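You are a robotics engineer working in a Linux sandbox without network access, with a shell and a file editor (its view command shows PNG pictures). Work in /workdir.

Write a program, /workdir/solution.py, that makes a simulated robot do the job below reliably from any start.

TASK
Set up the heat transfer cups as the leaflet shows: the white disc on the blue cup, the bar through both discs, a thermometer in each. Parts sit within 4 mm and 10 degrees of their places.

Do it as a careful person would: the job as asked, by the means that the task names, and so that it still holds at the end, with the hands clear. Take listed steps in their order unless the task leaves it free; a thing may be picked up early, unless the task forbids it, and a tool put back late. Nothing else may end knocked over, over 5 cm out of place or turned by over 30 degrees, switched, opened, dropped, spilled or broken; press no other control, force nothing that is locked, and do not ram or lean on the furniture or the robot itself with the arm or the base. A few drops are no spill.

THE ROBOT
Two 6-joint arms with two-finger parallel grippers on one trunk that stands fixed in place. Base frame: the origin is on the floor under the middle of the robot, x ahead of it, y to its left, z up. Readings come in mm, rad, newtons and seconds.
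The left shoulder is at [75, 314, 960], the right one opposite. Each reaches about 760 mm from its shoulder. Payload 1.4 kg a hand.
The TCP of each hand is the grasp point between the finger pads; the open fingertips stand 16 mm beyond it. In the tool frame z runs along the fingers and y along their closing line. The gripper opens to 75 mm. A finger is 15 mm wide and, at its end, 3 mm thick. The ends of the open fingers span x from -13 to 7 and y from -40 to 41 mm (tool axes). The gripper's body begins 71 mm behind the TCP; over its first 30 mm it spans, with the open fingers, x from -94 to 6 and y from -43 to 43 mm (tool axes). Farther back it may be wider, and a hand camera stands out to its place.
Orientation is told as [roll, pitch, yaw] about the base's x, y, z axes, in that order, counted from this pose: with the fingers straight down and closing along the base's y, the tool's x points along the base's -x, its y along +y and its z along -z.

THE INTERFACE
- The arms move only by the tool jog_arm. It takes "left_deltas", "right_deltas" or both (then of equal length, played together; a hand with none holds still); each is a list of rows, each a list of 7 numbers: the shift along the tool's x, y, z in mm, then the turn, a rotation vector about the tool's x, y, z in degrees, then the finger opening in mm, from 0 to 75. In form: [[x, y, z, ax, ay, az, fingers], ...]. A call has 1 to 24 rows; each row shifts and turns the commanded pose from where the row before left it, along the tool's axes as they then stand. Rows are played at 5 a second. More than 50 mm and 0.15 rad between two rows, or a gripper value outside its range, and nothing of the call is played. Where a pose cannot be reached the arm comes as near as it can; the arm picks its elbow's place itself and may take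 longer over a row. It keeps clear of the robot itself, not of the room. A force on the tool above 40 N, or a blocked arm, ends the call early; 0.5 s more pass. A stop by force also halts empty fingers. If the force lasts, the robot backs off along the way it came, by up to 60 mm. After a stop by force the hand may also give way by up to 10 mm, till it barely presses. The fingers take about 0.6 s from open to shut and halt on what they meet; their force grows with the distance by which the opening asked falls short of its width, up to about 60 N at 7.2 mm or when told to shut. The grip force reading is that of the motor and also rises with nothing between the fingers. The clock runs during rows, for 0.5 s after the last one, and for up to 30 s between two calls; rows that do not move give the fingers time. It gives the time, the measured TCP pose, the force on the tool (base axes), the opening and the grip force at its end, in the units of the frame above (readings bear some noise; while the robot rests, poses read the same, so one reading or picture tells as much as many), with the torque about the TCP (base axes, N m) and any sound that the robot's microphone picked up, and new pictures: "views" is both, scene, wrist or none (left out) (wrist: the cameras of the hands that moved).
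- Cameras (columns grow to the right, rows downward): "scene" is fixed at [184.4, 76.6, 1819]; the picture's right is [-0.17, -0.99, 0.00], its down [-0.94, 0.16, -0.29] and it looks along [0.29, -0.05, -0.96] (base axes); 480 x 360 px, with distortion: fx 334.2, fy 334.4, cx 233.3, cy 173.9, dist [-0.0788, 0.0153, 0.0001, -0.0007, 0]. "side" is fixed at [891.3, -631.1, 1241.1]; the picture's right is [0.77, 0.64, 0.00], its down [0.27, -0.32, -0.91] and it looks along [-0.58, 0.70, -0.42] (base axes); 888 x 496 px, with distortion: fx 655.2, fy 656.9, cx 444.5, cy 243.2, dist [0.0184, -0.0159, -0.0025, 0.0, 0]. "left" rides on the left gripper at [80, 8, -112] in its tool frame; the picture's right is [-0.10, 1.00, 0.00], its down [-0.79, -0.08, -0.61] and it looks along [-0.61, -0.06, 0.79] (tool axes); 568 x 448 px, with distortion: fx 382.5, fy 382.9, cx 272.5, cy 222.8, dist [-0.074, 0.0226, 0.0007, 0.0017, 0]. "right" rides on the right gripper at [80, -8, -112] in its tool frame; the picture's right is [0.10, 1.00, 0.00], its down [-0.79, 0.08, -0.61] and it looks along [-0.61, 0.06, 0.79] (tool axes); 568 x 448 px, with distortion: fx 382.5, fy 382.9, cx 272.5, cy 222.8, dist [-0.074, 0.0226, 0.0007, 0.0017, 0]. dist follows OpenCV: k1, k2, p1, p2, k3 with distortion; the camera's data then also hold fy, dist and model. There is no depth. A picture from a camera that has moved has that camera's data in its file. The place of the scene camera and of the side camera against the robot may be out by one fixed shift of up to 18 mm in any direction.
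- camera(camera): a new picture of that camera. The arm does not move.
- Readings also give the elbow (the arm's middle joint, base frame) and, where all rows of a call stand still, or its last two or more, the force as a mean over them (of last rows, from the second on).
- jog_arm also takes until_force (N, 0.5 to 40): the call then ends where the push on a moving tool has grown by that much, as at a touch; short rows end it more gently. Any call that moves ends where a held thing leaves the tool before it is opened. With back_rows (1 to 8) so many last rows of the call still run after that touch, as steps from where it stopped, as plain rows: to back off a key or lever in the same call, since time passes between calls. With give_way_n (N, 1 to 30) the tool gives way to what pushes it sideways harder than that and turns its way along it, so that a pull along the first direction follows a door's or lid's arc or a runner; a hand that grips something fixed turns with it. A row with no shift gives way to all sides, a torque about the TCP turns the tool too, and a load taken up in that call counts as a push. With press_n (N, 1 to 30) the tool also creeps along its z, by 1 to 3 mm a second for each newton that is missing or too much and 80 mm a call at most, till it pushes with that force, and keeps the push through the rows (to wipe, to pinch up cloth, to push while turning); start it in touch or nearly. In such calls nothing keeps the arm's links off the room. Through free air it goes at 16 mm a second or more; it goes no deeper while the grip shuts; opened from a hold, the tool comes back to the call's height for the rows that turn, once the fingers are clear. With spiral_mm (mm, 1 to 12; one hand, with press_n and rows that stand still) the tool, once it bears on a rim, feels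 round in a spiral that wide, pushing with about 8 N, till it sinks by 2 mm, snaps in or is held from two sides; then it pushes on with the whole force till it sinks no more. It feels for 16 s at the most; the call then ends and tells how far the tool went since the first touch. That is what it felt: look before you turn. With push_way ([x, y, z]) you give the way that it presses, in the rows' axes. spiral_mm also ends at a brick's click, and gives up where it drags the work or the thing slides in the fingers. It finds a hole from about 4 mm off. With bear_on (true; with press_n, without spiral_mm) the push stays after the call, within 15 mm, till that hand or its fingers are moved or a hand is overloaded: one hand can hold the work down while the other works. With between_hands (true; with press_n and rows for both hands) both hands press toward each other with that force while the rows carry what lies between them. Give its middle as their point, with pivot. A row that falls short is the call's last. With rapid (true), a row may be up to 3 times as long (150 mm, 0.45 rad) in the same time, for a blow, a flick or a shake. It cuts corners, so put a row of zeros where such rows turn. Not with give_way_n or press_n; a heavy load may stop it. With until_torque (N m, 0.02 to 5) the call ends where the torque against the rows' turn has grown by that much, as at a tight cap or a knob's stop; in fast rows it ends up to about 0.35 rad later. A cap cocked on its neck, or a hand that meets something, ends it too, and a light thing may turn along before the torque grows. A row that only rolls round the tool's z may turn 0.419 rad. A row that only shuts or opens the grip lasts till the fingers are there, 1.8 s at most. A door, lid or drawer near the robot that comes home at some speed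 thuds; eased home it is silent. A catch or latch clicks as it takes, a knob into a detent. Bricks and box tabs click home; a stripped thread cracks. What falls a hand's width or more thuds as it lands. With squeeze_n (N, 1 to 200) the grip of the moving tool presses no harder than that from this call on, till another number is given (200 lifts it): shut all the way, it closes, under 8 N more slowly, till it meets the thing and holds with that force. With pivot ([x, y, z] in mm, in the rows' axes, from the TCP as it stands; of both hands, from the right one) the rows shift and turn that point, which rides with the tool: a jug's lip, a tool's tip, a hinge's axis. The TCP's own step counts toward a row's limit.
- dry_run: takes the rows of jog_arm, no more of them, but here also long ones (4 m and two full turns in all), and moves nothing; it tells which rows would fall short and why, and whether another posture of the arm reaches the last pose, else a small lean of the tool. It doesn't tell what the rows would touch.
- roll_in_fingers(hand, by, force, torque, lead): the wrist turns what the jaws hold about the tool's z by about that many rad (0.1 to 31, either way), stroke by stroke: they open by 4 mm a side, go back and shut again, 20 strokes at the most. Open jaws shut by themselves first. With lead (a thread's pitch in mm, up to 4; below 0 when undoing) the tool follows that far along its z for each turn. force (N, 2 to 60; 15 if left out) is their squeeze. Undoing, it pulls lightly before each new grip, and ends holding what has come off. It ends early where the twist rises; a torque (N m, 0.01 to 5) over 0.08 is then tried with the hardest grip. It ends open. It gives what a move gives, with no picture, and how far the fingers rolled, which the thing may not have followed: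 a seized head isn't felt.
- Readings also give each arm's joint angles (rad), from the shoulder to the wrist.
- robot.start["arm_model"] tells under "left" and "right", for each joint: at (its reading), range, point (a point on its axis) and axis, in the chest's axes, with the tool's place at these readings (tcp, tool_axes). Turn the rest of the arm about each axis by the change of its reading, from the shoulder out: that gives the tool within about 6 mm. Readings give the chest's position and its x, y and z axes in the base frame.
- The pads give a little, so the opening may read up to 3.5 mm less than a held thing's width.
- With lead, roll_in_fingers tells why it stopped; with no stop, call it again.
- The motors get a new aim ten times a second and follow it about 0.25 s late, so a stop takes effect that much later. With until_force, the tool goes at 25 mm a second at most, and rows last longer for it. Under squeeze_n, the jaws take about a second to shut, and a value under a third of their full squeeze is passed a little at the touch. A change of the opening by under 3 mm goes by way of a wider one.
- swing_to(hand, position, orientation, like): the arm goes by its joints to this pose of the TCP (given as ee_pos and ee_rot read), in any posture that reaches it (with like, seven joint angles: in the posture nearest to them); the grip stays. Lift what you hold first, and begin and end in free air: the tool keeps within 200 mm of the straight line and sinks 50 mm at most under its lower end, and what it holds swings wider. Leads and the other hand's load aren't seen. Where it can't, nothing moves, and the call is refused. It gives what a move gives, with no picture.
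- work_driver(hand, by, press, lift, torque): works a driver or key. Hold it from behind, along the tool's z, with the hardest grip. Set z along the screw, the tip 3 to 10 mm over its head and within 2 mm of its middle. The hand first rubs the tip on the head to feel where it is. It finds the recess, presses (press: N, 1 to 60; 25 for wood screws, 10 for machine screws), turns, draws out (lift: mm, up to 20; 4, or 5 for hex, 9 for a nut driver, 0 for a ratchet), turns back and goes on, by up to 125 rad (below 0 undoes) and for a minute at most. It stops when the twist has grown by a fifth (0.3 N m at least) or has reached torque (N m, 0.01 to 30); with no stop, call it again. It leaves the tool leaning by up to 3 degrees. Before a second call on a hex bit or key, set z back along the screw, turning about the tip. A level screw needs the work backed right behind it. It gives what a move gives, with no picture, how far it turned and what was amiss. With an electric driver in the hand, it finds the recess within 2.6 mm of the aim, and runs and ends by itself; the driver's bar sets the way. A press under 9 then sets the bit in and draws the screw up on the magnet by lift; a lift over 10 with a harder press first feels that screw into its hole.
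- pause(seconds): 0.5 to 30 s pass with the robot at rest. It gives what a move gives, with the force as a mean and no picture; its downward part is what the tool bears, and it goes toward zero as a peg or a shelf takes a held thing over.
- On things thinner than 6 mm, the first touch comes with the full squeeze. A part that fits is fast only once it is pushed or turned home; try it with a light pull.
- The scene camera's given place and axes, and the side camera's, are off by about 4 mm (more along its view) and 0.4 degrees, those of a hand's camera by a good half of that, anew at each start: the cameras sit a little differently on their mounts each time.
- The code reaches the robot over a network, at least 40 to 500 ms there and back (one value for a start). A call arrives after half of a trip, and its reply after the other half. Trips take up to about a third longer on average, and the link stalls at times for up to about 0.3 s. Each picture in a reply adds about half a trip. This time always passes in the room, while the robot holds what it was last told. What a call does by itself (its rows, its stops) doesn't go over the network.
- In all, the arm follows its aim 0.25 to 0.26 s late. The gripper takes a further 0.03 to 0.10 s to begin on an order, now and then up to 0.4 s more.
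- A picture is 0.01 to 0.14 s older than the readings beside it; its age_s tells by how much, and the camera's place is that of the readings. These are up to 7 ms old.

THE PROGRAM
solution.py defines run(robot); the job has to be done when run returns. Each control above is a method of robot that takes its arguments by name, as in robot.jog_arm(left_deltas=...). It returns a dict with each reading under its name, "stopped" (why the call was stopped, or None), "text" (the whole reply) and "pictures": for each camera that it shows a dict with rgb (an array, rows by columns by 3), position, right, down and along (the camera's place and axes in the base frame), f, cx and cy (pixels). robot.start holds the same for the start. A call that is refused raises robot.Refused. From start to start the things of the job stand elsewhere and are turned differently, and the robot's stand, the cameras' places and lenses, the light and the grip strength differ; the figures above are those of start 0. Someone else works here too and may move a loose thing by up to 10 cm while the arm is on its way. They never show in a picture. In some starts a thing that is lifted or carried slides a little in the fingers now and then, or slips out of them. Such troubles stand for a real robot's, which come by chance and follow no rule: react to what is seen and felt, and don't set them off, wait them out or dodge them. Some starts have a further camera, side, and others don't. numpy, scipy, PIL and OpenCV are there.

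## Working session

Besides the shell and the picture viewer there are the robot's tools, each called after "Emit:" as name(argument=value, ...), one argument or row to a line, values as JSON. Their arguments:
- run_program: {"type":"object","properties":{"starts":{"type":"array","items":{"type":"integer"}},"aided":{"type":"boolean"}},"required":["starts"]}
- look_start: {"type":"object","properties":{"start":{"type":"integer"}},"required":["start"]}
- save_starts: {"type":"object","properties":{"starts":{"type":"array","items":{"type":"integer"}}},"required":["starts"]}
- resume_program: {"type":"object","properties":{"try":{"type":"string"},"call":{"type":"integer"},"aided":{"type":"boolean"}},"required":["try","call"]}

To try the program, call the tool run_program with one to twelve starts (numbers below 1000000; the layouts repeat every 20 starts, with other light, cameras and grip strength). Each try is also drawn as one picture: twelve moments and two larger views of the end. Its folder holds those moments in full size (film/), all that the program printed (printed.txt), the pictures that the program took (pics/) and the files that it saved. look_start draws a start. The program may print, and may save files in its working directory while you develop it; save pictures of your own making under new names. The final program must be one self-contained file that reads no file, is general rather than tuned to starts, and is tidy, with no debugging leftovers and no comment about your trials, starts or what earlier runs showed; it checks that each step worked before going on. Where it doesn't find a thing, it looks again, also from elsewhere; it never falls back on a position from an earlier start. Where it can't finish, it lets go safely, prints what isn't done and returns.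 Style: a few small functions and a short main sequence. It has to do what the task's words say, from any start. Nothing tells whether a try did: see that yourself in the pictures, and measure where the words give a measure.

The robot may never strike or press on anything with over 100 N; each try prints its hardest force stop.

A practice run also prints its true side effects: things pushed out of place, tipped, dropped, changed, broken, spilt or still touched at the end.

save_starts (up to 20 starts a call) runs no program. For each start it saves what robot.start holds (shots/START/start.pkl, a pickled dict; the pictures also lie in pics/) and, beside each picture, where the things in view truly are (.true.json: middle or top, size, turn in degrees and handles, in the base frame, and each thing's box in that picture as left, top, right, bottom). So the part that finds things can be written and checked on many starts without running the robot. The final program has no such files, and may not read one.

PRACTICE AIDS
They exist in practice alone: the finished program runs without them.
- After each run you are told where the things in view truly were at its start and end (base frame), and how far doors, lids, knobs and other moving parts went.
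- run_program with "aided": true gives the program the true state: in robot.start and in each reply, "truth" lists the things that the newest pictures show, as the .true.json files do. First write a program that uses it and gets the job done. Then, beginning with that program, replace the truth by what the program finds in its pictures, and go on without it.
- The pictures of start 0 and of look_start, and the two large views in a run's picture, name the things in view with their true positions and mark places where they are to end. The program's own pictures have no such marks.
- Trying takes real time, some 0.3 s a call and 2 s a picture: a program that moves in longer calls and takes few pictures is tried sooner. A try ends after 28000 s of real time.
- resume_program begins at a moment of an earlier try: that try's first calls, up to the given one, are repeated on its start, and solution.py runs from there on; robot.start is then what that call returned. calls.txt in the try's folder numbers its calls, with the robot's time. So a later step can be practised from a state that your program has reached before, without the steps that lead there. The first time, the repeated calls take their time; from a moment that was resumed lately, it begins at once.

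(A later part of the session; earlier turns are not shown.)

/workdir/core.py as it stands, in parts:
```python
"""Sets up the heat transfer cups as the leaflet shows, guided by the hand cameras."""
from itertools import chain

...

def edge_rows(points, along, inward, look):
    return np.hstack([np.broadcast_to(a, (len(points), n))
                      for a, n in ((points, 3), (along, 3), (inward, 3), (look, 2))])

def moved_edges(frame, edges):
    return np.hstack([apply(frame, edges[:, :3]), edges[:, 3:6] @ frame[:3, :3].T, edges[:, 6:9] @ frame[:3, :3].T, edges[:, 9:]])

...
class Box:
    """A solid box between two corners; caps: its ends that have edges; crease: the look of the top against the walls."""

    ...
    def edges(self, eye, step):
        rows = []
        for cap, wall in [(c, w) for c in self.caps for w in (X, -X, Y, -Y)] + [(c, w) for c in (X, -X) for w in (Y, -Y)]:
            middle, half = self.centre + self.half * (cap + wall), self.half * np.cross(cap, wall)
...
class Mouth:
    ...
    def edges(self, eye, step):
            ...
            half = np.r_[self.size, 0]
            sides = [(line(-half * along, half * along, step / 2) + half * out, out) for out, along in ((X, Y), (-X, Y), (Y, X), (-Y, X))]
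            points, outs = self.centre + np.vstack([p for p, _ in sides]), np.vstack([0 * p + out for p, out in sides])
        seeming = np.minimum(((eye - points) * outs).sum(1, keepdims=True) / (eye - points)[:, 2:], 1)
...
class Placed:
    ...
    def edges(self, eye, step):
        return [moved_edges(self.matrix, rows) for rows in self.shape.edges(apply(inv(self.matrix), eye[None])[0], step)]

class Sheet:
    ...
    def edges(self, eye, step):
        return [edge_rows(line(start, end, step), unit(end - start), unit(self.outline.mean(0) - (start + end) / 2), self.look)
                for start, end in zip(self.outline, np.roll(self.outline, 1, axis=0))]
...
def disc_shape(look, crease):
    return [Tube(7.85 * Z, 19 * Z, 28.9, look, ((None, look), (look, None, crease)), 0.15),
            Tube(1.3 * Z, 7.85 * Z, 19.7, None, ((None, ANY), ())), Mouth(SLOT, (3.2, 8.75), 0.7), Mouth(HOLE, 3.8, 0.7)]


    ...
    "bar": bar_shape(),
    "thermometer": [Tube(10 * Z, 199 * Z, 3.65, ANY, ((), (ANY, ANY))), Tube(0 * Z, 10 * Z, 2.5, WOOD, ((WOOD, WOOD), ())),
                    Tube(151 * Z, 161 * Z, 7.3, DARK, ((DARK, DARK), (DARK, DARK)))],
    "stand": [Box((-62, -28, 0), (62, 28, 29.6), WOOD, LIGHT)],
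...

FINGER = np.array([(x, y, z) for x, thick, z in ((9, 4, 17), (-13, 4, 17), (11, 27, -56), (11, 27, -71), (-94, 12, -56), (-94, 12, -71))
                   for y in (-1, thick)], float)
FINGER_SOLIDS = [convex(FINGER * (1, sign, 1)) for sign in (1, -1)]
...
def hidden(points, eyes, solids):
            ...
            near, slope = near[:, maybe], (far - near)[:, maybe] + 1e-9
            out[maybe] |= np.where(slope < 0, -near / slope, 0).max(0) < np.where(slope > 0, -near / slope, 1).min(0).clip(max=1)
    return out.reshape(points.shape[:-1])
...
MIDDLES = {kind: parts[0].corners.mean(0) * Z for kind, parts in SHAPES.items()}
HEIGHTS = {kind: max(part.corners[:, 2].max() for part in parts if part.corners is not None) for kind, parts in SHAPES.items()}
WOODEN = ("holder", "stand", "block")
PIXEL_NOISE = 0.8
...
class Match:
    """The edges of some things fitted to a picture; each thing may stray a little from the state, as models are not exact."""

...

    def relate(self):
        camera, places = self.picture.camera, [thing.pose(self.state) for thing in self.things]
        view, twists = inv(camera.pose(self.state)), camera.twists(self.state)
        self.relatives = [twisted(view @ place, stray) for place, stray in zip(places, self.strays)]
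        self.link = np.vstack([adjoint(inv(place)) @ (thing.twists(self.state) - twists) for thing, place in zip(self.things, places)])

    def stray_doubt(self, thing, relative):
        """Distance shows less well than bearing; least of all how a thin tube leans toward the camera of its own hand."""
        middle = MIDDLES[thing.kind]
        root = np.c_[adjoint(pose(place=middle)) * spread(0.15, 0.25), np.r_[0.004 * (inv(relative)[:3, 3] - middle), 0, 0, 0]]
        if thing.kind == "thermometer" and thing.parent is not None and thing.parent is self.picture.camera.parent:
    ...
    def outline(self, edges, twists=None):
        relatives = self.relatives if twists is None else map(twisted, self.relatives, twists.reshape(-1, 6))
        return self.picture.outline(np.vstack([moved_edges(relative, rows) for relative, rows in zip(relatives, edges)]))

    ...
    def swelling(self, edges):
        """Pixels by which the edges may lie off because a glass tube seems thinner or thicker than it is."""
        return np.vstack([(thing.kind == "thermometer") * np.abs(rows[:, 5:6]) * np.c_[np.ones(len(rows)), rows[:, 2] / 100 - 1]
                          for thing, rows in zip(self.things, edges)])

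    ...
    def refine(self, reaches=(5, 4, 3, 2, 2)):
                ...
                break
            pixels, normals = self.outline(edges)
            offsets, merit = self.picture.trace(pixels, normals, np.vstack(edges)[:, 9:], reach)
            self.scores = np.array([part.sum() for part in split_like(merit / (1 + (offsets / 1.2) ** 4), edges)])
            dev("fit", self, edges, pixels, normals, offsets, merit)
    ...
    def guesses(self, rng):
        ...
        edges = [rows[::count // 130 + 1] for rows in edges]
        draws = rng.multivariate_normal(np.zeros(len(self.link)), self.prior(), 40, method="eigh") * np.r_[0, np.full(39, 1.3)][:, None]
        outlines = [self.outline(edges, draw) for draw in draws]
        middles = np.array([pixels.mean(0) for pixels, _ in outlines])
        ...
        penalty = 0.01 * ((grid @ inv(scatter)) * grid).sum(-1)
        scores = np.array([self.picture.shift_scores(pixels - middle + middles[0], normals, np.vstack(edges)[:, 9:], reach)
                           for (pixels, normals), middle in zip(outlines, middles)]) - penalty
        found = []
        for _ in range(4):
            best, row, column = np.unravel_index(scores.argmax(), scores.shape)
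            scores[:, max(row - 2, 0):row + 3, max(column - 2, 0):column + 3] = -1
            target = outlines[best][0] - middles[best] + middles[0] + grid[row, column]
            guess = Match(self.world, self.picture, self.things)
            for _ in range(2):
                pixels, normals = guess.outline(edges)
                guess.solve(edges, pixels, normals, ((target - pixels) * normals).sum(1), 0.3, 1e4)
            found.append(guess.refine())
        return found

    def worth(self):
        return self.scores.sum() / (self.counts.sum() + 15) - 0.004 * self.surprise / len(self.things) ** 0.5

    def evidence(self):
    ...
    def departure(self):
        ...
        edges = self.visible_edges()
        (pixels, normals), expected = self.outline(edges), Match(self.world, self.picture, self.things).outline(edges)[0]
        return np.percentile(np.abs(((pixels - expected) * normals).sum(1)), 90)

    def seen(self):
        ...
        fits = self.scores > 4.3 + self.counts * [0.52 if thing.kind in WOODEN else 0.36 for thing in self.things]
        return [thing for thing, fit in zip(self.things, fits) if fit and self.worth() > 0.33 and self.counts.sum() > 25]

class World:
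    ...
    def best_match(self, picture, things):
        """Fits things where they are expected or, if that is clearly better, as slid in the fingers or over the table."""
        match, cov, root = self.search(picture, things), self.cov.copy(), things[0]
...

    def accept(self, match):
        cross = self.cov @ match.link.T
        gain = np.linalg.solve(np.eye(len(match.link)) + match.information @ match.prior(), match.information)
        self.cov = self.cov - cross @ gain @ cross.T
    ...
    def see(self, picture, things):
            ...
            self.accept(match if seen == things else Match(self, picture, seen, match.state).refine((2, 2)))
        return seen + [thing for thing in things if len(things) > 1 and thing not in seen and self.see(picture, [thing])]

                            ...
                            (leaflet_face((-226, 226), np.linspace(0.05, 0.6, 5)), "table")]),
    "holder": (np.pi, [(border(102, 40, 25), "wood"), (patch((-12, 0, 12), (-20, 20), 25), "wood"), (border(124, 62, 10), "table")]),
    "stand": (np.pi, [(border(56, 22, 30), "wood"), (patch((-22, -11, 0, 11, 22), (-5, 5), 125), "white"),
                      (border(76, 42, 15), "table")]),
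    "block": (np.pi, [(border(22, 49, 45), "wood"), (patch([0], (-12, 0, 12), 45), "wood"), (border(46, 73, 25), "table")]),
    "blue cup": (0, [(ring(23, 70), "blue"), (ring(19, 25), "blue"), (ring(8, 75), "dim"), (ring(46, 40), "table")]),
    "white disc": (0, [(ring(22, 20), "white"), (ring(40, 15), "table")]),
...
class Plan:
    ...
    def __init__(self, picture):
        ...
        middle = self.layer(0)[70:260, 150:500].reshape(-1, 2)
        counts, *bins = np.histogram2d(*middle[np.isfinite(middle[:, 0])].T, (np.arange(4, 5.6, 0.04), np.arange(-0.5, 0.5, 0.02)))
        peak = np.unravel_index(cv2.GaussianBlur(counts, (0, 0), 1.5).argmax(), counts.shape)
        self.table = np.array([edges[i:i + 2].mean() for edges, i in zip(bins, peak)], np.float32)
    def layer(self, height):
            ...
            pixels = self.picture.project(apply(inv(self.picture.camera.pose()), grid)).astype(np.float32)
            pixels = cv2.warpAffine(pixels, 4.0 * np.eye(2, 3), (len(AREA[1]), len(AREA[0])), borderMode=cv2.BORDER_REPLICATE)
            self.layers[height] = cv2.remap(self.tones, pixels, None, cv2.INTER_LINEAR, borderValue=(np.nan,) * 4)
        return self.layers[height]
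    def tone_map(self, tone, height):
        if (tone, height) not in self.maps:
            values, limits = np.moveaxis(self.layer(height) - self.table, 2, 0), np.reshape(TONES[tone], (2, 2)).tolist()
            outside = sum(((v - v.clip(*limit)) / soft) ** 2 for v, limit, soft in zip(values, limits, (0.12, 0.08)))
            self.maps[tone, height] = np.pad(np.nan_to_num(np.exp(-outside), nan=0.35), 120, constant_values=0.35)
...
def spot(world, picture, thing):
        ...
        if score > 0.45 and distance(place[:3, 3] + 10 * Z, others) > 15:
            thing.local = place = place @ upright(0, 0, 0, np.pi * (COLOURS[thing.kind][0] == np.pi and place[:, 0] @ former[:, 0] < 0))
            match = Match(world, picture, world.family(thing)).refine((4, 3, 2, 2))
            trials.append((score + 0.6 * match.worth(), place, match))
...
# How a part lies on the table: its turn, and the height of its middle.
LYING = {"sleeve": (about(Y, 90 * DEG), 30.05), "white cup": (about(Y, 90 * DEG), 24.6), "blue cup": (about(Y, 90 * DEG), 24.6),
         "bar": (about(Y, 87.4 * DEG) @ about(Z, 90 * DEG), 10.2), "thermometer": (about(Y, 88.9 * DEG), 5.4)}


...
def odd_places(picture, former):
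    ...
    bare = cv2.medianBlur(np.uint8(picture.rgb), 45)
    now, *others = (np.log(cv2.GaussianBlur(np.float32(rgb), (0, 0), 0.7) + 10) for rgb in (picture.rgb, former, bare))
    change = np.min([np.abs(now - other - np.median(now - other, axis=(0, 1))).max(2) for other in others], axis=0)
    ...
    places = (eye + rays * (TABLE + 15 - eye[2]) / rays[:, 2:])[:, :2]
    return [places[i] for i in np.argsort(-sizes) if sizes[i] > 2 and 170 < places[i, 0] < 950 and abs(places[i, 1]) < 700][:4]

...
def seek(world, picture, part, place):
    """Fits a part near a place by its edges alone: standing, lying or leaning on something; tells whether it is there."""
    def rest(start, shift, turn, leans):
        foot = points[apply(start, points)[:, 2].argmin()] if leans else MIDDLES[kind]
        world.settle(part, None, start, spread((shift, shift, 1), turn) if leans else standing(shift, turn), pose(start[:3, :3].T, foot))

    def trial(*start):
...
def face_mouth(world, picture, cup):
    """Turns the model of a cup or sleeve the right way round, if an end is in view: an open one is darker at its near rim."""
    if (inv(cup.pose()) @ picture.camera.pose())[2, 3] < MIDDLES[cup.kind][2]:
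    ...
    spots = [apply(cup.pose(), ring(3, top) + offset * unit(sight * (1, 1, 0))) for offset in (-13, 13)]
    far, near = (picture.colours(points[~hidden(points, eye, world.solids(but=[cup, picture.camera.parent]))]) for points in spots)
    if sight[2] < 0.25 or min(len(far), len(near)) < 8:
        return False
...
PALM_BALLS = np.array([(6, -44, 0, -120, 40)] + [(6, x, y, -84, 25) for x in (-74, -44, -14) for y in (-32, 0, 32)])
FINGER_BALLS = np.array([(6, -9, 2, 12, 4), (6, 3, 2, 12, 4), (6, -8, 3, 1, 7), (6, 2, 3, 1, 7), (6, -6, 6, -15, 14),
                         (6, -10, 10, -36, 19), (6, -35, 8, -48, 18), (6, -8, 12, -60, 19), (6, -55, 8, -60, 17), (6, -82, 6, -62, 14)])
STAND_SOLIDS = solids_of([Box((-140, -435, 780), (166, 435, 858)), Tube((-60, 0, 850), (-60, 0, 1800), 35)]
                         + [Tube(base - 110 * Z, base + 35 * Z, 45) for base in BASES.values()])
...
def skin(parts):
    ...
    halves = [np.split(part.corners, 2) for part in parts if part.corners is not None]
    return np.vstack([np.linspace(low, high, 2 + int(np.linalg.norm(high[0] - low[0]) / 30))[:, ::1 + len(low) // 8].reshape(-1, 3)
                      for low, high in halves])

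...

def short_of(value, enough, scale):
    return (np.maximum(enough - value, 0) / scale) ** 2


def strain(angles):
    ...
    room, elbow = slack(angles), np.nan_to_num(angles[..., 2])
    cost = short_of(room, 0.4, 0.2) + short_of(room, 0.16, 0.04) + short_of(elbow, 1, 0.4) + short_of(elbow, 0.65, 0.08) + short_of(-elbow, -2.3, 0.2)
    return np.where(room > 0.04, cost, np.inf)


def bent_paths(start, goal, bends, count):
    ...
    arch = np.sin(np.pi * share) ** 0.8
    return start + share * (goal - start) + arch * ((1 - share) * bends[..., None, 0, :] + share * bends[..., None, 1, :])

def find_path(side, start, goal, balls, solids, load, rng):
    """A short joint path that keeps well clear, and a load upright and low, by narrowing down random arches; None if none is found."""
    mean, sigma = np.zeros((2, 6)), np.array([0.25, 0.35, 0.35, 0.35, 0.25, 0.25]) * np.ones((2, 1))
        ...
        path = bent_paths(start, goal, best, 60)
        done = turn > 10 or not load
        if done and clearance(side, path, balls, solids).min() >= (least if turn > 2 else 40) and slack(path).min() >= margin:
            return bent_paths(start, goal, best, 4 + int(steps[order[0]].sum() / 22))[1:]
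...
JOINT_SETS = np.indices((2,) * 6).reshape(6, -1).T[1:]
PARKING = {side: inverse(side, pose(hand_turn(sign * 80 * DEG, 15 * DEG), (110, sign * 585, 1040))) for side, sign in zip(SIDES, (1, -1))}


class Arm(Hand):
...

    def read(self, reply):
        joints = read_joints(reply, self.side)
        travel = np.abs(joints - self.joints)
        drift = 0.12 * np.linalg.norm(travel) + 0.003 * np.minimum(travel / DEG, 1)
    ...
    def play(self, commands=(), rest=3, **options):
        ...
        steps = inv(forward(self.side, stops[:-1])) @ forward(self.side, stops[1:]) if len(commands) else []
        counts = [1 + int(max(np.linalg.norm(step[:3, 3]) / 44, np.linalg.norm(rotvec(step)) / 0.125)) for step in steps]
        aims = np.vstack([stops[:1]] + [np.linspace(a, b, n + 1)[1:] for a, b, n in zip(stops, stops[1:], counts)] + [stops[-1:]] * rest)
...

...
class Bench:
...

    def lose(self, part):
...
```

```bash
cd /workdir; cat ed.py; awk 'length>120 && !/^ *dev\(/ {print FILENAME":"FNR": "length}' src/*.py | sed 's/src\///; s/_[a-z]*.py//' | paste -sd' '
```

```text
def sub(f,a,b,c=1):
    f=f if '/' in f or f.endswith('.py') else __import__('glob').glob(f'/workdir/src/{f}_*.py')[0]
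    s=open(f).read(); assert a in s,(f,a); open(f,'w').write(s.replace(a,b,c))
b:22: 130 b:69: 121 b:78: 122 b:100: 138 b:113: 121 b:124: 127 c:12: 121 c:32: 123 d:11: 136 d:32: 129 e:69: 127 e:84: 126 e:98: 135 e:101: 122 e:103: 127 e:129: 121 e:140: 128 e:179: 136 e:188: 123 e:212: 121 e:218: 121 e:271: 122 e:301: 121 f:32: 133 f:35: 124 f:56: 131 f:64: 126 f:70: 121 f:110: 136 f:127: 128 f:158: 127 f:170: 122 f:173: 137 f:202: 126 f:208: 131 g:12: 136 g:21: 131 g:65: 150 g:73: 122 g:77: 135 g:97: 126 h:10: 138 h:35: 121 h:36: 137 i:8: 128 i:40: 131 i:60: 131 i:79: 123 i:111: 137 i:126: 127 i:148: 137 i:172: 121 i:194: 130 i:246: 121 i:250: 132 j:6: 130 j:17: 128 j:21: 123 j:29: 130 j:48: 141 j:50: 149 j:76: 125 j:86: 141 j:91: 133 j:92: 124 j:97: 125 j:117: 123 j:127: 127 j:150: 125 k:83: 121 k:108: 129 k:151: 132 k:174: 127 k:180: 127 k:282: 128 k:307: 132
```

```bash
cd /workdir; cat > /tmp/e2.py <<'E'
from ed import sub
# ---- b
sub('b','''    return np.hstack([apply(frame, edges[:, :3]), edges[:, 3:6] @ frame[:3, :3].T, edges[:, 6:9] @ frame[:3, :3].T, edges[:, 9:]])''',
'''    turn = frame[:3, :3].T
    return np.hstack([apply(frame, edges[:, :3]), edges[:, 3:6] @ turn, edges[:, 6:9] @ turn, edges[:, 9:]])''')
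sub('b','"""A solid box between two corners; caps: its ends that have edges; crease: the look of the top against the walls."""',
'"""A solid box between two corners; caps: its ends that have edges; crease: the look of its top\'s edges."""')
sub('b','''        rows = []
        for cap, wall in [(c, w) for c in self.caps for w in (X, -X, Y, -Y)] + [(c, w) for c in (X, -X) for w in (Y, -Y)]:''',
'''        rows = []
        for cap, wall in chain(product(self.caps, (X, -X, Y, -Y)), product((X, -X), (Y, -Y))):''')
sub('a','from itertools import chain','from itertools import chain, product')
sub('b','''            sides = [(line(-half * along, half * along, step / 2) + half * out, out) for out, along in ((X, Y), (-X, Y), (Y, X), (-Y, X))]''',
'''            sides = [(line(-half * along, half * along, step / 2) + half * out, out)
                     for out, along in ((X, Y), (-X, Y), (Y, X), (-Y, X))]''')
sub('b','''        return [moved_edges(self.matrix, rows) for rows in self.shape.edges(apply(inv(self.matrix), eye[None])[0], step)]''',
'''        eye = apply(inv(self.matrix), eye[None])[0]
        return [moved_edges(self.matrix, rows) for rows in self.shape.edges(eye, step)]''')
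sub('b','''        return [edge_rows(line(start, end, step), unit(end - start), unit(self.outline.mean(0) - (start + end) / 2), self.look)''',
'''        middle = self.outline.mean(0)
        return [edge_rows(line(start, end, step), unit(end - start), unit(middle - (start + end) / 2), self.look)''')
sub('b','''def edge_rows(points, along, inward, look):
''','''def edge_rows(points, along, inward, look):
    """Edge points as rows of place, direction, inward side and look."""
''')
# ---- c / d hand solids
sub('c','''            Tube(1.3 * Z, 7.85 * Z, 19.7, None, ((None, ANY), ())), Mouth(SLOT, (3.2, 8.75), 0.7), Mouth(HOLE, 3.8, 0.7)]''',
'''            Tube(1.3 * Z, 7.85 * Z, 19.7, None, ((None, ANY), ())),
            Mouth(SLOT, (3.2, 8.75), 0.7), Mouth(HOLE, 3.8, 0.7)]''')
sub('c','''((), (ANY, ANY))), Tube(0 * Z, 10 * Z, 2.5, WOOD''','''((), (ANY, ANY))),
                    Tube(0 * Z, 10 * Z, 2.5, WOOD''')
sub('d','''FINGER = np.array([(x, y, z) for x, thick, z in ((9, 4, 17), (-13, 4, 17), (11, 27, -56), (11, 27, -71), (-94, 12, -56), (-94, 12, -71))
                   for y in (-1, thick)], float)''','''FINGER_OUTLINE = (9, 4, 17), (-13, 4, 17), (11, 27, -56), (11, 27, -71), (-94, 12, -56), (-94, 12, -71)
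FINGER = np.array([(x, y, z) for x, thick, z in FINGER_OUTLINE for y in (-1, thick)], float)''')
sub('d','''            out[maybe] |= np.where(slope < 0, -near / slope, 0).max(0) < np.where(slope > 0, -near / slope, 1).min(0).clip(max=1)''',
'''            entry, leaving = np.where(slope < 0, -near / slope, 0).max(0), np.where(slope > 0, -near / slope, 1).min(0)
            out[maybe] |= entry < leaving.clip(max=1)''')
# ---- e
sub('e','''HEIGHTS = {kind: max(part.corners[:, 2].max() for part in parts if part.corners is not None) for kind, parts in SHAPES.items()}''',
'''HEIGHTS = {kind: max(part.corners[:, 2].max() for part in parts if part.corners is not None)
           for kind, parts in SHAPES.items()}''')
sub('e','"""The edges of some things fitted to a picture; each thing may stray a little from the state, as models are not exact."""',
'"""The edges of some things fitted to a picture; as models are not exact, each may stray a little."""')
sub('e','''        self.link = np.vstack([adjoint(inv(place)) @ (thing.twists(self.state) - twists) for thing, place in zip(self.things, places)])''',
'''        self.link = np.vstack([adjoint(inv(place)) @ (thing.twists(self.state) - twists)
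                               for thing, place in zip(self.things, places)])''')
sub('e','''    def relate(self):
''','''    def relate(self):
        """Works out each thing's pose against the camera, and how that depends on the state."""
''')
sub('e','"""Distance shows less well than bearing; least of all how a thin tube leans toward the camera of its own hand."""',
'"""Distance shows less well than bearing; least of all how a thin tube leans toward its own hand\'s camera."""')
sub('e','''        root = np.c_[adjoint(pose(place=middle)) * spread(0.15, 0.25), np.r_[0.004 * (inv(relative)[:3, 3] - middle), 0, 0, 0]]''',
'''        sight = inv(relative)[:3, 3] - middle
        root = np.c_[adjoint(pose(place=middle)) * spread(0.15, 0.25), np.r_[0.004 * sight, 0, 0, 0]]''')
sub('e','''        return self.picture.outline(np.vstack([moved_edges(relative, rows) for relative, rows in zip(relatives, edges)]))''',
'''        return self.picture.outline(np.vstack(list(map(moved_edges, relatives, edges))))''')
sub('e','''        return np.vstack([(thing.kind == "thermometer") * np.abs(rows[:, 5:6]) * np.c_[np.ones(len(rows)), rows[:, 2] / 100 - 1]
                          for thing, rows in zip(self.things, edges)])''',
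'''        rows = np.vstack(edges)
        glass = np.repeat([thing.kind == "thermometer" for thing in self.things], list(map(len, edges)))
        return (glass * np.abs(rows[:, 5]))[:, None] * np.c_[np.ones(len(rows)), rows[:, 2] / 100 - 1]''')
sub('e','''        draws = rng.multivariate_normal(np.zeros(len(self.link)), self.prior(), 40, method="eigh") * np.r_[0, np.full(39, 1.3)][:, None]
''','''        draws = 1.3 * rng.multivariate_normal(np.zeros(len(self.link)), self.prior(), 40, method="eigh")
        draws[0] = 0
''')
sub('e','''        scores = np.array([self.picture.shift_scores(pixels - middle + middles[0], normals, np.vstack(edges)[:, 9:], reach)
                           for (pixels, normals), middle in zip(outlines, middles)]) - penalty
        found = []
        for _ in range(4):
            best, row, column = np.unravel_index(scores.argmax(), scores.shape)
            scores[:, max(row - 2, 0):row + 3, max(column - 2, 0):column + 3] = -1
            target = outlines[best][0] - middles[best] + middles[0] + grid[row, column]
            guess = Match(self.world, self.picture, self.things)
            for _ in range(2):
                pixels, normals = guess.outline(edges)
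                guess.solve(edges, pixels, normals, ((target - pixels) * normals).sum(1), 0.3, 1e4)
            found.append(guess.refine())
        return found
''','''        looks, found = np.vstack(edges)[:, 9:], []
        scores = np.array([self.picture.shift_scores(pixels - middle + middles[0], normals, looks, reach)
                           for (pixels, normals), middle in zip(outlines, middles)]) - penalty
        for _ in range(4):
            best, row, column = np.unravel_index(scores.argmax(), scores.shape)
            scores[:, max(row - 2, 0):row + 3, max(column - 2, 0):column + 3] = -1
            found.append(self.pulled(edges, outlines[best][0] - middles[best] + middles[0] + grid[row, column]))
        return found

    def pulled(self, edges, targets):
        """A new fit that begins with the edges pulled onto these pixels."""
        match = Match(self.world, self.picture, self.things)
        for _ in range(2):
            pixels, normals = match.outline(edges)
            match.solve(edges, pixels, normals, ((targets - pixels) * normals).sum(1), 0.3, 1e4)
        return match.refine()
''')
sub('e','''    def worth(self):
''','''    def worth(self):
        """The share of the edges that fit, less something for how unlikely the poses are."""
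''')
sub('e','''        (pixels, normals), expected = self.outline(edges), Match(self.world, self.picture, self.things).outline(edges)[0]
''','''        pixels, normals = self.outline(edges)
        expected = Match(self.world, self.picture, self.things).outline(edges)[0]
''')
sub('e','''        return [thing for thing, fit in zip(self.things, fits) if fit and self.worth() > 0.33 and self.counts.sum() > 25]''',
'''        whole = self.worth() > 0.33 and self.counts.sum() > 25
        return [thing for thing, fit in zip(self.things, fits) if fit and whole]''')
sub('e','"""Fits things where they are expected or, if that is clearly better, as slid in the fingers or over the table."""',
'"""Fits things where they are expected or, if clearly better, as slid in the fingers or over the table."""')
sub('e','''        return seen + [thing for thing in things if len(things) > 1 and thing not in seen and self.see(picture, [thing])]''',
'''        left_over = [thing for thing in things if len(things) > 1 and thing not in seen]
        return seen + [thing for thing in left_over if self.see(picture, [thing])]''')
sub('e','''    def accept(self, match):
''','''    def accept(self, match):
        """Takes a fit into the estimate."""
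''')
# ---- f
sub('f','''(patch((-12, 0, 12), (-20, 20), 25), "wood"), (border(124, 62, 10), "table")]),''','''(patch((-12, 0, 12), (-20, 20), 25), "wood"),
                       (border(124, 62, 10), "table")]),''')
sub('f','''(patch([0], (-12, 0, 12), 45), "wood"), (border(46, 73, 25), "table")]),''','''(patch([0], (-12, 0, 12), 45), "wood"),
                      (border(46, 73, 25), "table")]),''')
sub('f','''        counts, *bins = np.histogram2d(*middle[np.isfinite(middle[:, 0])].T, (np.arange(4, 5.6, 0.04), np.arange(-0.5, 0.5, 0.02)))
''','''        bins = np.arange(4, 5.6, 0.04), np.arange(-0.5, 0.5, 0.02)
        counts = np.histogram2d(*middle[np.isfinite(middle[:, 0])].T, bins)[0]
''')
sub('f','''            pixels = cv2.warpAffine(pixels, 4.0 * np.eye(2, 3), (len(AREA[1]), len(AREA[0])), borderMode=cv2.BORDER_REPLICATE)
''','''            size = len(AREA[1]), len(AREA[0])
            pixels = cv2.warpAffine(pixels, 4.0 * np.eye(2, 3), size, borderMode=cv2.BORDER_REPLICATE)
''')
sub('f','''            values, limits = np.moveaxis(self.layer(height) - self.table, 2, 0), np.reshape(TONES[tone], (2, 2)).tolist()
''','''            values, limits = np.moveaxis(self.layer(height) - self.table, 2, 0), (TONES[tone][:2], TONES[tone][2:])
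''')
sub('f','''            thing.local = place = place @ upright(0, 0, 0, np.pi * (COLOURS[thing.kind][0] == np.pi and place[:, 0] @ former[:, 0] < 0))
''','''            backward = COLOURS[thing.kind][0] == np.pi and place[:, 0] @ former[:, 0] < 0
            thing.local = place = place @ upright(0, 0, 0, np.pi * backward)
''')
sub('f','''LYING = {"sleeve": (about(Y, 90 * DEG), 30.05), "white cup": (about(Y, 90 * DEG), 24.6), "blue cup": (about(Y, 90 * DEG), 24.6),
         "bar": (about(Y, 87.4 * DEG) @ about(Z, 90 * DEG), 10.2), "thermometer": (about(Y, 88.9 * DEG), 5.4)}''',
'''LYING = {"sleeve": (about(Y, 90 * DEG), 30.05), "white cup": (about(Y, 90 * DEG), 24.6),
         "blue cup": (about(Y, 90 * DEG), 24.6), "bar": (about(Y, 87.4 * DEG) @ about(Z, 90 * DEG), 10.2),
         "thermometer": (about(Y, 88.9 * DEG), 5.4)}''')
sub('f','''    now, *others = (np.log(cv2.GaussianBlur(np.float32(rgb), (0, 0), 0.7) + 10) for rgb in (picture.rgb, former, bare))''',
'''    now, *others = (np.log(cv2.GaussianBlur(np.float32(rgb), (0, 0), 0.7) + 10) for rgb in (picture.rgb, former, bare))''')
sub('f','''    return [places[i] for i in np.argsort(-sizes) if sizes[i] > 2 and 170 < places[i, 0] < 950 and abs(places[i, 1]) < 700][:4]''',
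'''    near = (170 < places[:, 0]) & (places[:, 0] < 950) & (np.abs(places[:, 1]) < 700)
    return [places[i] for i in np.argsort(-sizes) if sizes[i] > 2 and near[i]][:4]''')
sub('f','"""Fits a part near a place by its edges alone: standing, lying or leaning on something; tells whether it is there."""',
'"""Fits a part near a place by its edges alone, as standing, lying or leaning; tells whether it is there."""')
sub('f','''        world.settle(part, None, start, spread((shift, shift, 1), turn) if leans else standing(shift, turn), pose(start[:3, :3].T, foot))
''','''        sigma = spread((shift, shift, 1), turn) if leans else standing(shift, turn)
        world.settle(part, None, start, sigma, pose(start[:3, :3].T, foot))
''')
sub('f','"""Turns the model of a cup or sleeve the right way round, if an end is in view: an open one is darker at its near rim."""',
'"""Turns a cup\'s or sleeve\'s model the right way round, if an end shows: an open one is darker at the near rim."""')
sub('f','''    far, near = (picture.colours(points[~hidden(points, eye, world.solids(but=[cup, picture.camera.parent]))]) for points in spots)
''','''    solids = world.solids(but=[cup, picture.camera.parent])
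    far, near = (picture.colours(points[~hidden(points, eye, solids)]) for points in spots)
''')
# ---- g
sub('g','''FINGER_BALLS = np.array([(6, -9, 2, 12, 4), (6, 3, 2, 12, 4), (6, -8, 3, 1, 7), (6, 2, 3, 1, 7), (6, -6, 6, -15, 14),
                         (6, -10, 10, -36, 19), (6, -35, 8, -48, 18), (6, -8, 12, -60, 19), (6, -55, 8, -60, 17), (6, -82, 6, -62, 14)])''',
'''FINGER_BALLS = np.array([(6, -9, 2, 12, 4), (6, 3, 2, 12, 4), (6, -8, 3, 1, 7), (6, 2, 3, 1, 7), (6, -6, 6, -15, 14),
                         (6, -10, 10, -36, 19), (6, -35, 8, -48, 18), (6, -8, 12, -60, 19), (6, -55, 8, -60, 17),
                         (6, -82, 6, -62, 14)])''')
sub('g','''    return np.vstack([np.linspace(low, high, 2 + int(np.linalg.norm(high[0] - low[0]) / 30))[:, ::1 + len(low) // 8].reshape(-1, 3)
                      for low, high in halves])''','''    grids = [np.linspace(low, high, 2 + int(np.linalg.norm(high[0] - low[0]) / 30)) for low, high in halves]
    return np.vstack([grid[:, ::1 + grid.shape[1] // 8].reshape(-1, 3) for grid in grids])''')
sub('g','''    cost = short_of(room, 0.4, 0.2) + short_of(room, 0.16, 0.04) + short_of(elbow, 1, 0.4) + short_of(elbow, 0.65, 0.08) + short_of(-elbow, -2.3, 0.2)
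''','''    cost = short_of(room, 0.4, 0.2) + short_of(room, 0.16, 0.04)
    cost += short_of(elbow, 1, 0.4) + short_of(elbow, 0.65, 0.08) + short_of(-elbow, -2.3, 0.2)
''')
sub('g','''    return start + share * (goal - start) + arch * ((1 - share) * bends[..., None, 0, :] + share * bends[..., None, 1, :])''',
'''    early, late = bends[..., None, 0, :], bends[..., None, 1, :]
    return start + share * (goal - start) + arch * ((1 - share) * early + share * late)''')
sub('g','"""A short joint path that keeps well clear, and a load upright and low, by narrowing down random arches; None if none is found."""',
'"""Narrows random arches down to a short joint path that keeps clear, and a load upright and low; else None."""')
sub('g','''        done = turn > 10 or not load
        if done and clearance(side, path, balls, solids).min() >= (least if turn > 2 else 40) and slack(path).min() >= margin:''',
'''        done, room = turn > 10 or not load, least if turn > 2 else 40
        if done and clearance(side, path, balls, solids).min() >= room and slack(path).min() >= margin:''')
sub('g','''def short_of(value, enough, scale):
''','''def short_of(value, enough, scale):
    """A cost that grows as a value falls below what is enough."""
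''')
# ---- h
sub('h','''PARKING = {side: inverse(side, pose(hand_turn(sign * 80 * DEG, 15 * DEG), (110, sign * 585, 1040))) for side, sign in zip(SIDES, (1, -1))}''',
'''PARKING = {side: inverse(side, pose(hand_turn(sign * 80 * DEG, 15 * DEG), (110, sign * 585, 1040)))
           for side, sign in zip(SIDES, (1, -1))}''')
sub('h','''        counts = [1 + int(max(np.linalg.norm(step[:3, 3]) / 44, np.linalg.norm(rotvec(step)) / 0.125)) for step in steps]
        aims = np.vstack([stops[:1]] + [np.linspace(a, b, n + 1)[1:] for a, b, n in zip(stops, stops[1:], counts)] + [stops[-1:]] * rest)
''','''        sizes = [max(np.linalg.norm(step[:3, 3]) / 44, np.linalg.norm(rotvec(step)) / 0.125) for step in steps]
        legs = [np.linspace(start, end, 2 + int(size))[1:] for start, end, size in zip(stops, stops[1:], sizes)]
        aims = np.vstack([stops[:1], *legs] + [stops[-1:]] * rest)
''')
sub('h','''    def read(self, reply):
''','''    def read(self, reply):
        """Notes new readings; the farther the arm has moved, the less sure its offsets become."""
''')
# ---- i
sub('i','''SWEEP = [(450, 250), (450, -250), (300, 0), (600, 0), (280, 420), (280, -380), (620, 380), (650, -330), (480, 560), (480, -540)]''',
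'''SWEEP = [(450, 250), (450, -250), (300, 0), (600, 0), (280, 420), (280, -380), (620, 380), (650, -330),
         (480, 560), (480, -540)]''')
sub('i','''        self.racks += [Seat([(block, (0, y, HEIGHTS["block"]))], HEIGHTS["block"] - RACK_FLOOR) for y in (BLOCK_HOLE, -BLOCK_HOLE)]''',
'''        self.racks += [Seat([(block, (0, y, HEIGHTS["block"]))], HEIGHTS["block"] - RACK_FLOOR)
                       for y in (BLOCK_HOLE, -BLOCK_HOLE)]''')
sub('i','''        return [thing for thing in self.things if thing.kind != "leaflet" and np.linalg.norm((thing.point() - point)[:2]) < radius]''',
'''        return [thing for thing in self.things
                if thing.kind != "leaflet" and np.linalg.norm((thing.point() - point)[:2]) < radius]''')
sub('i','"""Joint angles from which the hand camera sees the points, about span mm off and dip steep; None if there are none."""',
'"""Joint angles from which the hand camera sees the points, about span mm off and dip steep; else None."""')
sub('i','''        inner, outer = (cv2.remap(picture.rgb, (pixels + k * normals)[None].astype(np.float32), None, cv2.INTER_LINEAR) for k in (2, -2))
        scores.append(np.tanh(np.log((outer.sum(2) + 9) / (inner.sum(2) + 9)) / 0.25).mean())''',
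'''        spots = np.float32([pixels + 2 * normals, pixels - 2 * normals])
        inner, outer = cv2.remap(picture.rgb, spots, None, cv2.INTER_LINEAR).sum(2) + 9
        scores.append(np.tanh(np.log(outer / inner) / 0.25).mean())''')
sub('i','"""Fits things to a new picture of a hand\'s camera, and notes those that are gone; gives the picture and those that fit."""',
'"""Fits things to a new picture from a hand and notes those that are gone; gives it and those that fit."""')
sub('i','''    view = vantage(bench, arm, points, 210 + 0.5 * height, (35 if points[2][2] > TABLE + 100 else 55) * DEG, [thing, thing.parent], cost)
''','''    dip = (35 if points[2][2] > TABLE + 100 else 55) * DEG
    view = vantage(bench, arm, points, 210 + 0.5 * height, dip, [thing, thing.parent], cost)
''')
sub('i','''        view = vantage(bench, arm, [point], span, 60 * DEG, cost=unlike([old for there, old in tried if there is place]))
''','''        cost = unlike([old for there, old in tried if there is place])
        view = vantage(bench, arm, [point], span, 60 * DEG, cost=cost)
''')
sub('i','''        picture, seen = inspect(bench, arm, cup, lambda azimuth: 25 * np.sin(azimuth - heading) ** 2 + 5 * unlike(tried)(azimuth))
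''','''        picture, seen = inspect(bench, arm, cup,
                                lambda azimuth: 25 * np.sin(azimuth - heading) ** 2 + 5 * unlike(tried)(azimuth))
''')
sub('i','"""Sees the holder with both hands, and turns its model so that the red label is at -y; tells whether that worked."""',
'"""Sees the holder with both hands and turns its model so that the red label is at -y; tells whether it could."""')
sub('i','''        picture, seen = inspect(bench, arm, holder, lambda azimuth: (1 + len(votes)) * np.cos(azimuth - yaw_of(holder.pose())) ** 2)
''','''        picture, seen = inspect(bench, arm, holder,
                                lambda azimuth: (1 + len(votes)) * np.cos(azimuth - yaw_of(holder.pose())) ** 2)
''')
# ---- j
sub('j','''HOLDS = {"sleeve": (48, 2, 55, 64), "white cup": (68, 10, 44, 53), "blue cup": (68, 10, 44, 53), "white disc": (15, 10, 52.5, 62),
         "black disc": (15, 10, 52.5, 62), "bar": (119, 4, 15, 30), "thermometer": (187, 2, 3.5, 11)}''',
'''HOLDS = {"sleeve": (48, 2, 55, 64), "white cup": (68, 10, 44, 53), "blue cup": (68, 10, 44, 53),
         "white disc": (15, 10, 52.5, 62), "black disc": (15, 10, 52.5, 62), "bar": (119, 4, 15, 30),
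         "thermometer": (187, 2, 3.5, 11)}''')
sub('j','"""The ways to hold a part that has this pose, as tool poses in its frame and their costs; the second axis runs round it."""',
'"""The ways to hold a part that has this pose: tool poses in its frame and their costs, by lean and by yaw."""')
sub('j','''        costs = (pitches / 0.6) ** 2 + (rolls / 0.5) ** 2 + short_of(-np.abs(rolls), -1.05, 0.1) * (not has_toppled(place))
''','''        costs = (pitches / 0.6) ** 2 + (rolls / 0.5) ** 2
        costs += short_of(-np.abs(rolls), -1.05, 0.1) * (not has_toppled(place))
''')
sub('j','''    if not has_toppled(place):
        return tools @ pose(place=-6 * (kind == "thermometer") * np.sin(pitches[..., None]) ** 20 * Z), costs
    others = OTHER_HOLDS.get(kind, [end_over_end(kind)])
    tools, costs = np.vstack([change @ tools for change in [np.eye(4), *others]]), np.vstack([costs] + [costs + 10] * len(others))
''','''    if has_toppled(place):
        return lying_grips(kind, place, tools, costs)
    return tools @ pose(place=-6 * (kind == "thermometer") * np.sin(pitches[..., None]) ** 20 * Z), costs


def lying_grips(kind, place, tools, costs):
    """Adds other holds along a lying part, and draws each back until the fingertips clear the table."""
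    depth, others = HOLDS[kind][1], OTHER_HOLDS.get(kind, [end_over_end(kind)])
    tools = np.vstack([change @ tools for change in [np.eye(4), *others]])
    costs = np.vstack([costs] + [costs + 10] * len(others))
''')
sub('j','''    balls, solids = balls_of(arm.side, open_width(part.kind)), np.concatenate([bench.world.solids(but=[part, *bench.arms]), own, *obstacles])
    tips = balls[:, 4] < 15
    gaps = np.minimum(clearance(arm.side, angles[:, fit], balls[~tips], solids), 4 * clearance(arm.side, angles[:, fit], balls[tips], solids)).min(0)
''','''    solids = np.concatenate([bench.world.solids(but=[part, *bench.arms]), own, *obstacles])
    balls = balls_of(arm.side, open_width(part.kind))
    tips = balls[:, 4] < 15
    gaps = np.minimum(clearance(arm.side, angles[:, fit], balls[~tips], solids),
                      4 * clearance(arm.side, angles[:, fit], balls[tips], solids)).min(0)
''')
sub('j','''    gaps = np.min([distance(spots + height * Z, bench.world.solids(but=[part, *bench.arms])) for height in (15, 90)], axis=0)
''','''    gaps = distance(np.array([spots + 15 * Z, spots + 90 * Z]), bench.world.solids(but=[part, *bench.arms])).min(0)
''')
sub('j','''    return [stop for stop in stops if all(thing.kind != part.kind for thing in bench.around(stop.pose()[:3, 3], 12) if thing in bench.seats)]''',
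'''    taken = [thing for thing in bench.seats if thing.kind == part.kind]
    return [stop for stop in stops if not set(taken).intersection(bench.around(stop.pose()[:3, 3], 12))]''')
sub('j','''    places, solids = [part.point(MIDDLES[part.kind])[:2]] + free_spots(bench, part)[::2], bench.world.solids(but=[part, *bench.arms])
    stops = [Seat([(bench.table, (*place, 0))], 0, posture=posture) for place in places for posture in lying(part.kind, 45)]
''','''    places = [part.point(MIDDLES[part.kind])[:2]] + free_spots(bench, part)[::2]
    solids = bench.world.solids(but=[part, *bench.arms])
    stops = [Seat([(bench.table, (*place, 0))], 0, posture=posture)
             for place, posture in product(places, lying(part.kind, 45))]
''')
sub('j','''    costs = [effort(bench, giver, part, place, inv(part.local)[None], 0)[0] + second_grip(bench, giver, part, seat, place)[0]
             for place in places]''','''    costs = [effort(bench, giver, part, place, inv(part.local)[None], 0)[0]
             + second_grip(bench, giver, part, seat, place)[0] for place in places]''')
# ---- k
sub('k','''    bench.world.loosen(part, spread((0.7, 0.1, 0.7), (0.2, 1, 0.2)), pose(part.local[:3, :3].T, HOLDS[part.kind][0] * Z))
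''','''    fingers = pose(part.local[:3, :3].T, HOLDS[part.kind][0] * Z)
    bench.world.loosen(part, spread((0.7, 0.1, 0.7), (0.2, 1, 0.2)), fingers)
''')
sub('k','''CARE = {"sleeve": (0, 1.0, 1.2, 3), "white cup": (0, 0.8, 1.0, 3), "blue cup": (0, 0.8, 1.0, 3), "white disc": (1, 0.6, 0.8, 20),
        "black disc": (1, 0.6, 0.8, 20), "bar": (2, 0.7, 0.7, LEG), "thermometer": (2, 0.7, 0.7, 3)}''',
'''CARE = {"sleeve": (0, 1.0, 1.2, 3), "white cup": (0, 0.8, 1.0, 3), "blue cup": (0, 0.8, 1.0, 3),
        "white disc": (1, 0.6, 0.8, 20), "black disc": (1, 0.6, 0.8, 20), "bar": (2, 0.7, 0.7, LEG),
        "thermometer": (2, 0.7, 0.7, 3)}''')
sub('k','''    helper, ahead = bench.other(arm), leaving_room(arm, part, seat.pose() @ inv(part.local))
    points = [thing.point(point) + z * Z for thing, point in seat.openings for z in (2, 12, 30)]
    view = vantage(bench, helper, points, 190, 35 * DEG, [part, seat.base],
                   lambda azimuth: sum(6 * np.cos(azimuth - old) ** 4 + 30 * np.cos(azimuth - old) ** 100 for old in bearings[-2:]),
                   np.concatenate([bench.world.solids(but=[helper]), *ahead]))
''','''    def cost(azimuth):
        return sum(6 * np.cos(azimuth - old) ** 4 + 30 * np.cos(azimuth - old) ** 100 for old in bearings[-2:])

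    helper, ahead = bench.other(arm), leaving_room(arm, part, seat.pose() @ inv(part.local))
    points = [thing.point(point) + z * Z for thing, point in seat.openings for z in (2, 12, 30)]
    solids = np.concatenate([bench.world.solids(but=[helper]), *ahead])
    view = vantage(bench, helper, points, 190, 35 * DEG, [part, seat.base], cost, solids)
''')
sub('k','''        if turn == 4 or not arm.trim(over_mouth(arm, part, seat, 5.5, aside), part.local, weights, tolerance * 1.3 ** turn, 6):
            return
''','''        if turn == 4:
            return
        if not arm.trim(over_mouth(arm, part, seat, 5.5, aside), part.local, weights, tolerance * 1.3 ** turn, 6):
            return
''')
sub('k','"""Lets a part down to just over a height in its seat, into the mouth by the shoulder alone; tells whether it got there."""',
'"""Lets a part down to a height in its seat, into the mouth by the shoulder alone; tells whether it got there."""')
sub('k','''    deliver(bench, arm, part, min(stops, key=lambda stop: choose_spin(bench, arm, part, stop) + 30 * has_toppled(stop.posture)))
''','''    costs = [choose_spin(bench, arm, part, stop) + 30 * has_toppled(stop.posture) for stop in stops]
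    deliver(bench, arm, part, stops[np.argmin(costs)])
''')
sub('k','"""Notes a part that has left the fingers, frees one that sticks in a seat, and finds again whatever has gone from its place."""',
'"""Notes a part that has left the fingers, frees one that sticks in a seat, and finds whatever has gone."""')
E
PYTHONPATH=. python /tmp/e2.py; ./build.sh; python lint.py;  awk 'length>120 && !/^ *dev\(/ {print FILENAME":"FNR": "$0}' src/*.py
```

```text
long seek 29
long plan_move 38
long fit_part 27
unused local edges {'eye'}
2090 lines; >120: 3 >130: 0 max 127 False
src/j_plan.py:110:     """The arm and grip that take a part to its seat, to a stop on the way or (None) to the other hand: (arm, grip, seat)."""
src/j_plan.py:130:         options.append((PASSING + takings(LOW_GRIP @ tools) + (costs + seating).min((1, 2), keepdims=True)[::-1], None, 0))
src/j_plan.py:140:         options.append((taking + spun(efforts(stop, tools)) + 10 + (recosts + efforts(stop, regrips) + onward).min(), stop, 0))
```

```bash
cd /workdir; export OMP_NUM_THREADS=1 OPENBLAS_NUM_THREADS=1; cat > /tmp/e3.py <<'E'
import re
p='/workdir/src/j_plan.py'; s=open(p).read()
a=s.index('def plan_move'); b=s.index('def second_grip')
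new='''class Ways:
    """Ways to bring a part to its seat; each has its costs by arm and grip, a first target and a turn there."""

    def __init__(self, bench, part, seat, spurned):
        self.bench, self.part, self.seat, self.spurned = bench, part, seat, spurned
        self.tools, self.costs = grips(part.kind, part.pose())
        self.taking = self.costs + self.takings(self.tools)
        self.seating = self.onward = self.spun(self.puttings(seat, self.tools))
        self.options = [(self.taking + self.seating, seat, 0)]

    def takings(self, tools):
        bench, part = self.bench, self.part
        total = np.array([effort(bench, arm, part, part.pose(), tools, rise_of(part) + 5) for arm in bench.arms])
        for arm, approach in self.spurned:
            total[bench.arms.index(arm)] += 6 * np.maximum((part.pose() @ tools)[..., :3, 2] @ approach, 0) ** 30
        return total

    def puttings(self, place, tools):
        return np.array([seat_effort(self.bench, arm, self.part, place, tools) for arm in self.bench.arms])

    def spun(self, costs):
        """The costs with the part turned as suits best, where its turn is free."""
        return costs if self.seat.facing else costs.min(2, keepdims=True)

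    def add_hand_over(self):
        rest = (self.costs + self.seating).min((1, 2), keepdims=True)[::-1]
        self.options.append((PASSING + self.takings(LOW_GRIP @ self.tools) + rest, None, 0))

    def add_standing(self, stop):
        there = self.puttings(stop, self.tools)
        for steps in range(0, len(YAWS), 2) if self.seat.facing else [0]:
            turned = np.roll(there, -steps, 2)
            last_leg = 0 if has_toppled(self.part.pose()) else (self.costs + turned + self.seating).min()
            rest = self.spun(turned) + 5 + last_leg
            self.options.append((self.taking + rest, stop, steps))
            self.onward = np.minimum(self.onward, rest)

    def add_lying(self, stop):
        tools, costs = grips(self.part.kind, stop.pose())
        rest = (costs + self.puttings(stop, tools) + self.onward).min()
        self.options.append((self.taking + self.spun(self.puttings(stop, self.tools)) + 10 + rest, stop, 0))

    def best(self):
        return min(self.options, key=lambda option: option[0].min())


def plan_move(bench, part, seat, spurned):
    """The arm, grip and target of a part's next move: its seat, a stop on the way or (None) the other hand."""
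    ways, toppled = Ways(bench, part, seat, spurned), has_toppled(part.pose())
    if part.kind == "thermometer" and not toppled:
        ways.add_hand_over()
    for stop in standing_stops(bench, part) if ways.best()[0].min() > 6 else ():
        ways.add_standing(stop)
    for stop in lying_stops(bench, part) if toppled and ways.best()[0].min() > 20 else ():
        ways.add_lying(stop)
    costs, target, steps = ways.best()
    if not np.isfinite(costs.min()):
        raise Trouble("the %s is out of reach" % part.kind)
    if seat.facing and target is not seat:
        target.facing = bench.table, YAWS[steps]
    hand, lean, yaw = np.unravel_index(costs.argmin(), costs.shape)
    grip = ways.tools[lean, yaw]
    dev("plan", part, bench.arms[hand], grip, costs.min(), target is seat)
    return bench.arms[hand], grip if target else LOW_GRIP @ grip, target


'''
open(p,'w').write(s[:a]+new+s[b:])
E
python /tmp/e3.py; ./build.sh; python lint.py
cat bak/src10/[a-y]_*.py > /tmp/core_old.py; printf '\n\ndef dev(*a): pass\n' >> /tmp/core_old.py
cat t8.py; cat off.py | head -40; ls runs/023_start175 | head -5; grep -n "class U" -A3 devrun.py
```

```text
long seek 29
long fit_part 27
unused local edges {'eye'}
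2114 lines; >120: 0 >130: 0 max 120 False
# offline planning check on true layouts
from dbg import *
import core,tr,sys
class R: pass
def bench_of(i):
    r=R(); r.start=pickle.load(open(f'shots/{i}/start.pkl','rb')); b=Bench(r); T=tr.things(i); used=set()
    pic=Picture(r.start['pictures']['scene'],b.scene); spot(b.world,pic,b.things[0])
    for th in b.things[1:-3]:
        t=[k for k,t in enumerate(T) if KIND.get(t['name'])==th.kind and k not in used][0]; used.add(t); b.world.settle(th,None,true_pose(T[t]),standing(1,1))
    b.places=[t.point() for t in b.things[1:-3]]
    b.missing=set(); b.reseat()
    for a in b.arms: a.joints=PARKING[a.side]
    return b
if __name__=='__main__':
  for i in map(int,sys.argv[1:]):
    b=bench_of(i); out=f'{i}'; t0=time.time()
    def dev(t,*a):
        global out
        if t=='plan':
            z=a[2][:3,2]; out+=f' {a[0].kind[:2]}{a[0].kind[-3]}:{a[1].side[0]}{np.degrees(np.arccos(-z[2])):.0f}/{a[3]:.0f}'+('' if a[4] else 'R')
    core.dev=dev
    for part,seat in steps_of(b):
        try:
            for k in range(4):
                arm,g,tg=plan_move(b,part,seat,[])
                if tg is None:
                    part.parent,part.local=arm,inv(g); t1=time.time(); pl=choose_offer(b,arm,part,seat); c,g2=second_grip(b,arm,part,seat,pl)
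                    T1,T2=pl@g,pl@g2; az=lambda T:np.degrees(np.arctan2(T[1,2],T[0,2]))
                    out+=f' [H {pl[:2,3].round()} az {az(T1):.0f} / {az(T2):.0f} p{np.degrees(np.arccos(-g2[2,2])):.0f} c{c:.1f} {time.time()-t1:.1f}s]'; tg=seat
                b.world.settle(part,tg.base if tg.depth else None,tg.pose(),np.zeros(6)); b.seats.pop(part,None)
                if tg.depth: b.seats[part]=tg
                if tg is seat: break
        except Trouble as e: out+=f' {part.kind}:XX'; b.world.settle(part,None,seat.pose(),np.zeros(6))
    print(out,f'{time.time()-t0:.0f}s',flush=True)
"""offline replay of looks"""
import os,sys,glob,json,pickle
from dbg import *
import core
def load(name):
    class U(pickle.Unpickler):
        def persistent_load(s,p): return None
    o=U(open(name,'rb')).load(); b=o[0] if isinstance(o,tuple) else o
    for a in b.arms:
        if 'offsets' in vars(a): a.local=vars(a).pop('offsets')
    vars(b).setdefault('fallen',set()); vars(b).setdefault('overviews',[])
    return o
MS=[]
def dev(t,*a):
    if t=='fit': a[0].debug=a[1:]
    if t in('match','miss'): a[0].ok=t=='match'; MS.append(a[0])
core.dev=dev
def get(run,n):
    run=glob.glob(f'/workdir/runs/{run:03d}_*')[0] if isinstance(run,int) else glob.glob(f'/workdir/runs/{run}*')[0]
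    b,cam,things=load(f'{run}/b{n:03d}.pkl'); arm=cam.parent
    pic=Picture(arm.reply['pictures'][arm.side],cam); pic.cover(moved_solids(arm.pose(),hand_solids(arm.opening)))
    return b,arm,pic,things
def show(pic,ms,s=2): return draw(pic,ms,s)[::-1,::-1]
def desc(m): return ('' if m.ok else 'NO ')+f'[{m.worth():.2f} s{m.surprise:.0f}] '+', '.join(f'{t.kind} {s/max(n,1):.2f}/{n:.0f}' for t,s,n in zip(m.things,m.scores,m.counts) if n>11)
def relook(b,arm,pic,things):
    MS.clear(); arm.picture=lambda: pic; seen=look(b,arm,things)[1]; del arm.picture
    return [m for m in MS if m.counts.sum()>11]
b002.pkl
b003.pkl
b005.pkl
b006.pkl
b007.pkl
28:    class U(pickle.Unpickler):
29-        def persistent_load(s,p): return robot
30-    return U(open(name,'rb')).load()
31-def rel(part,seat):
```

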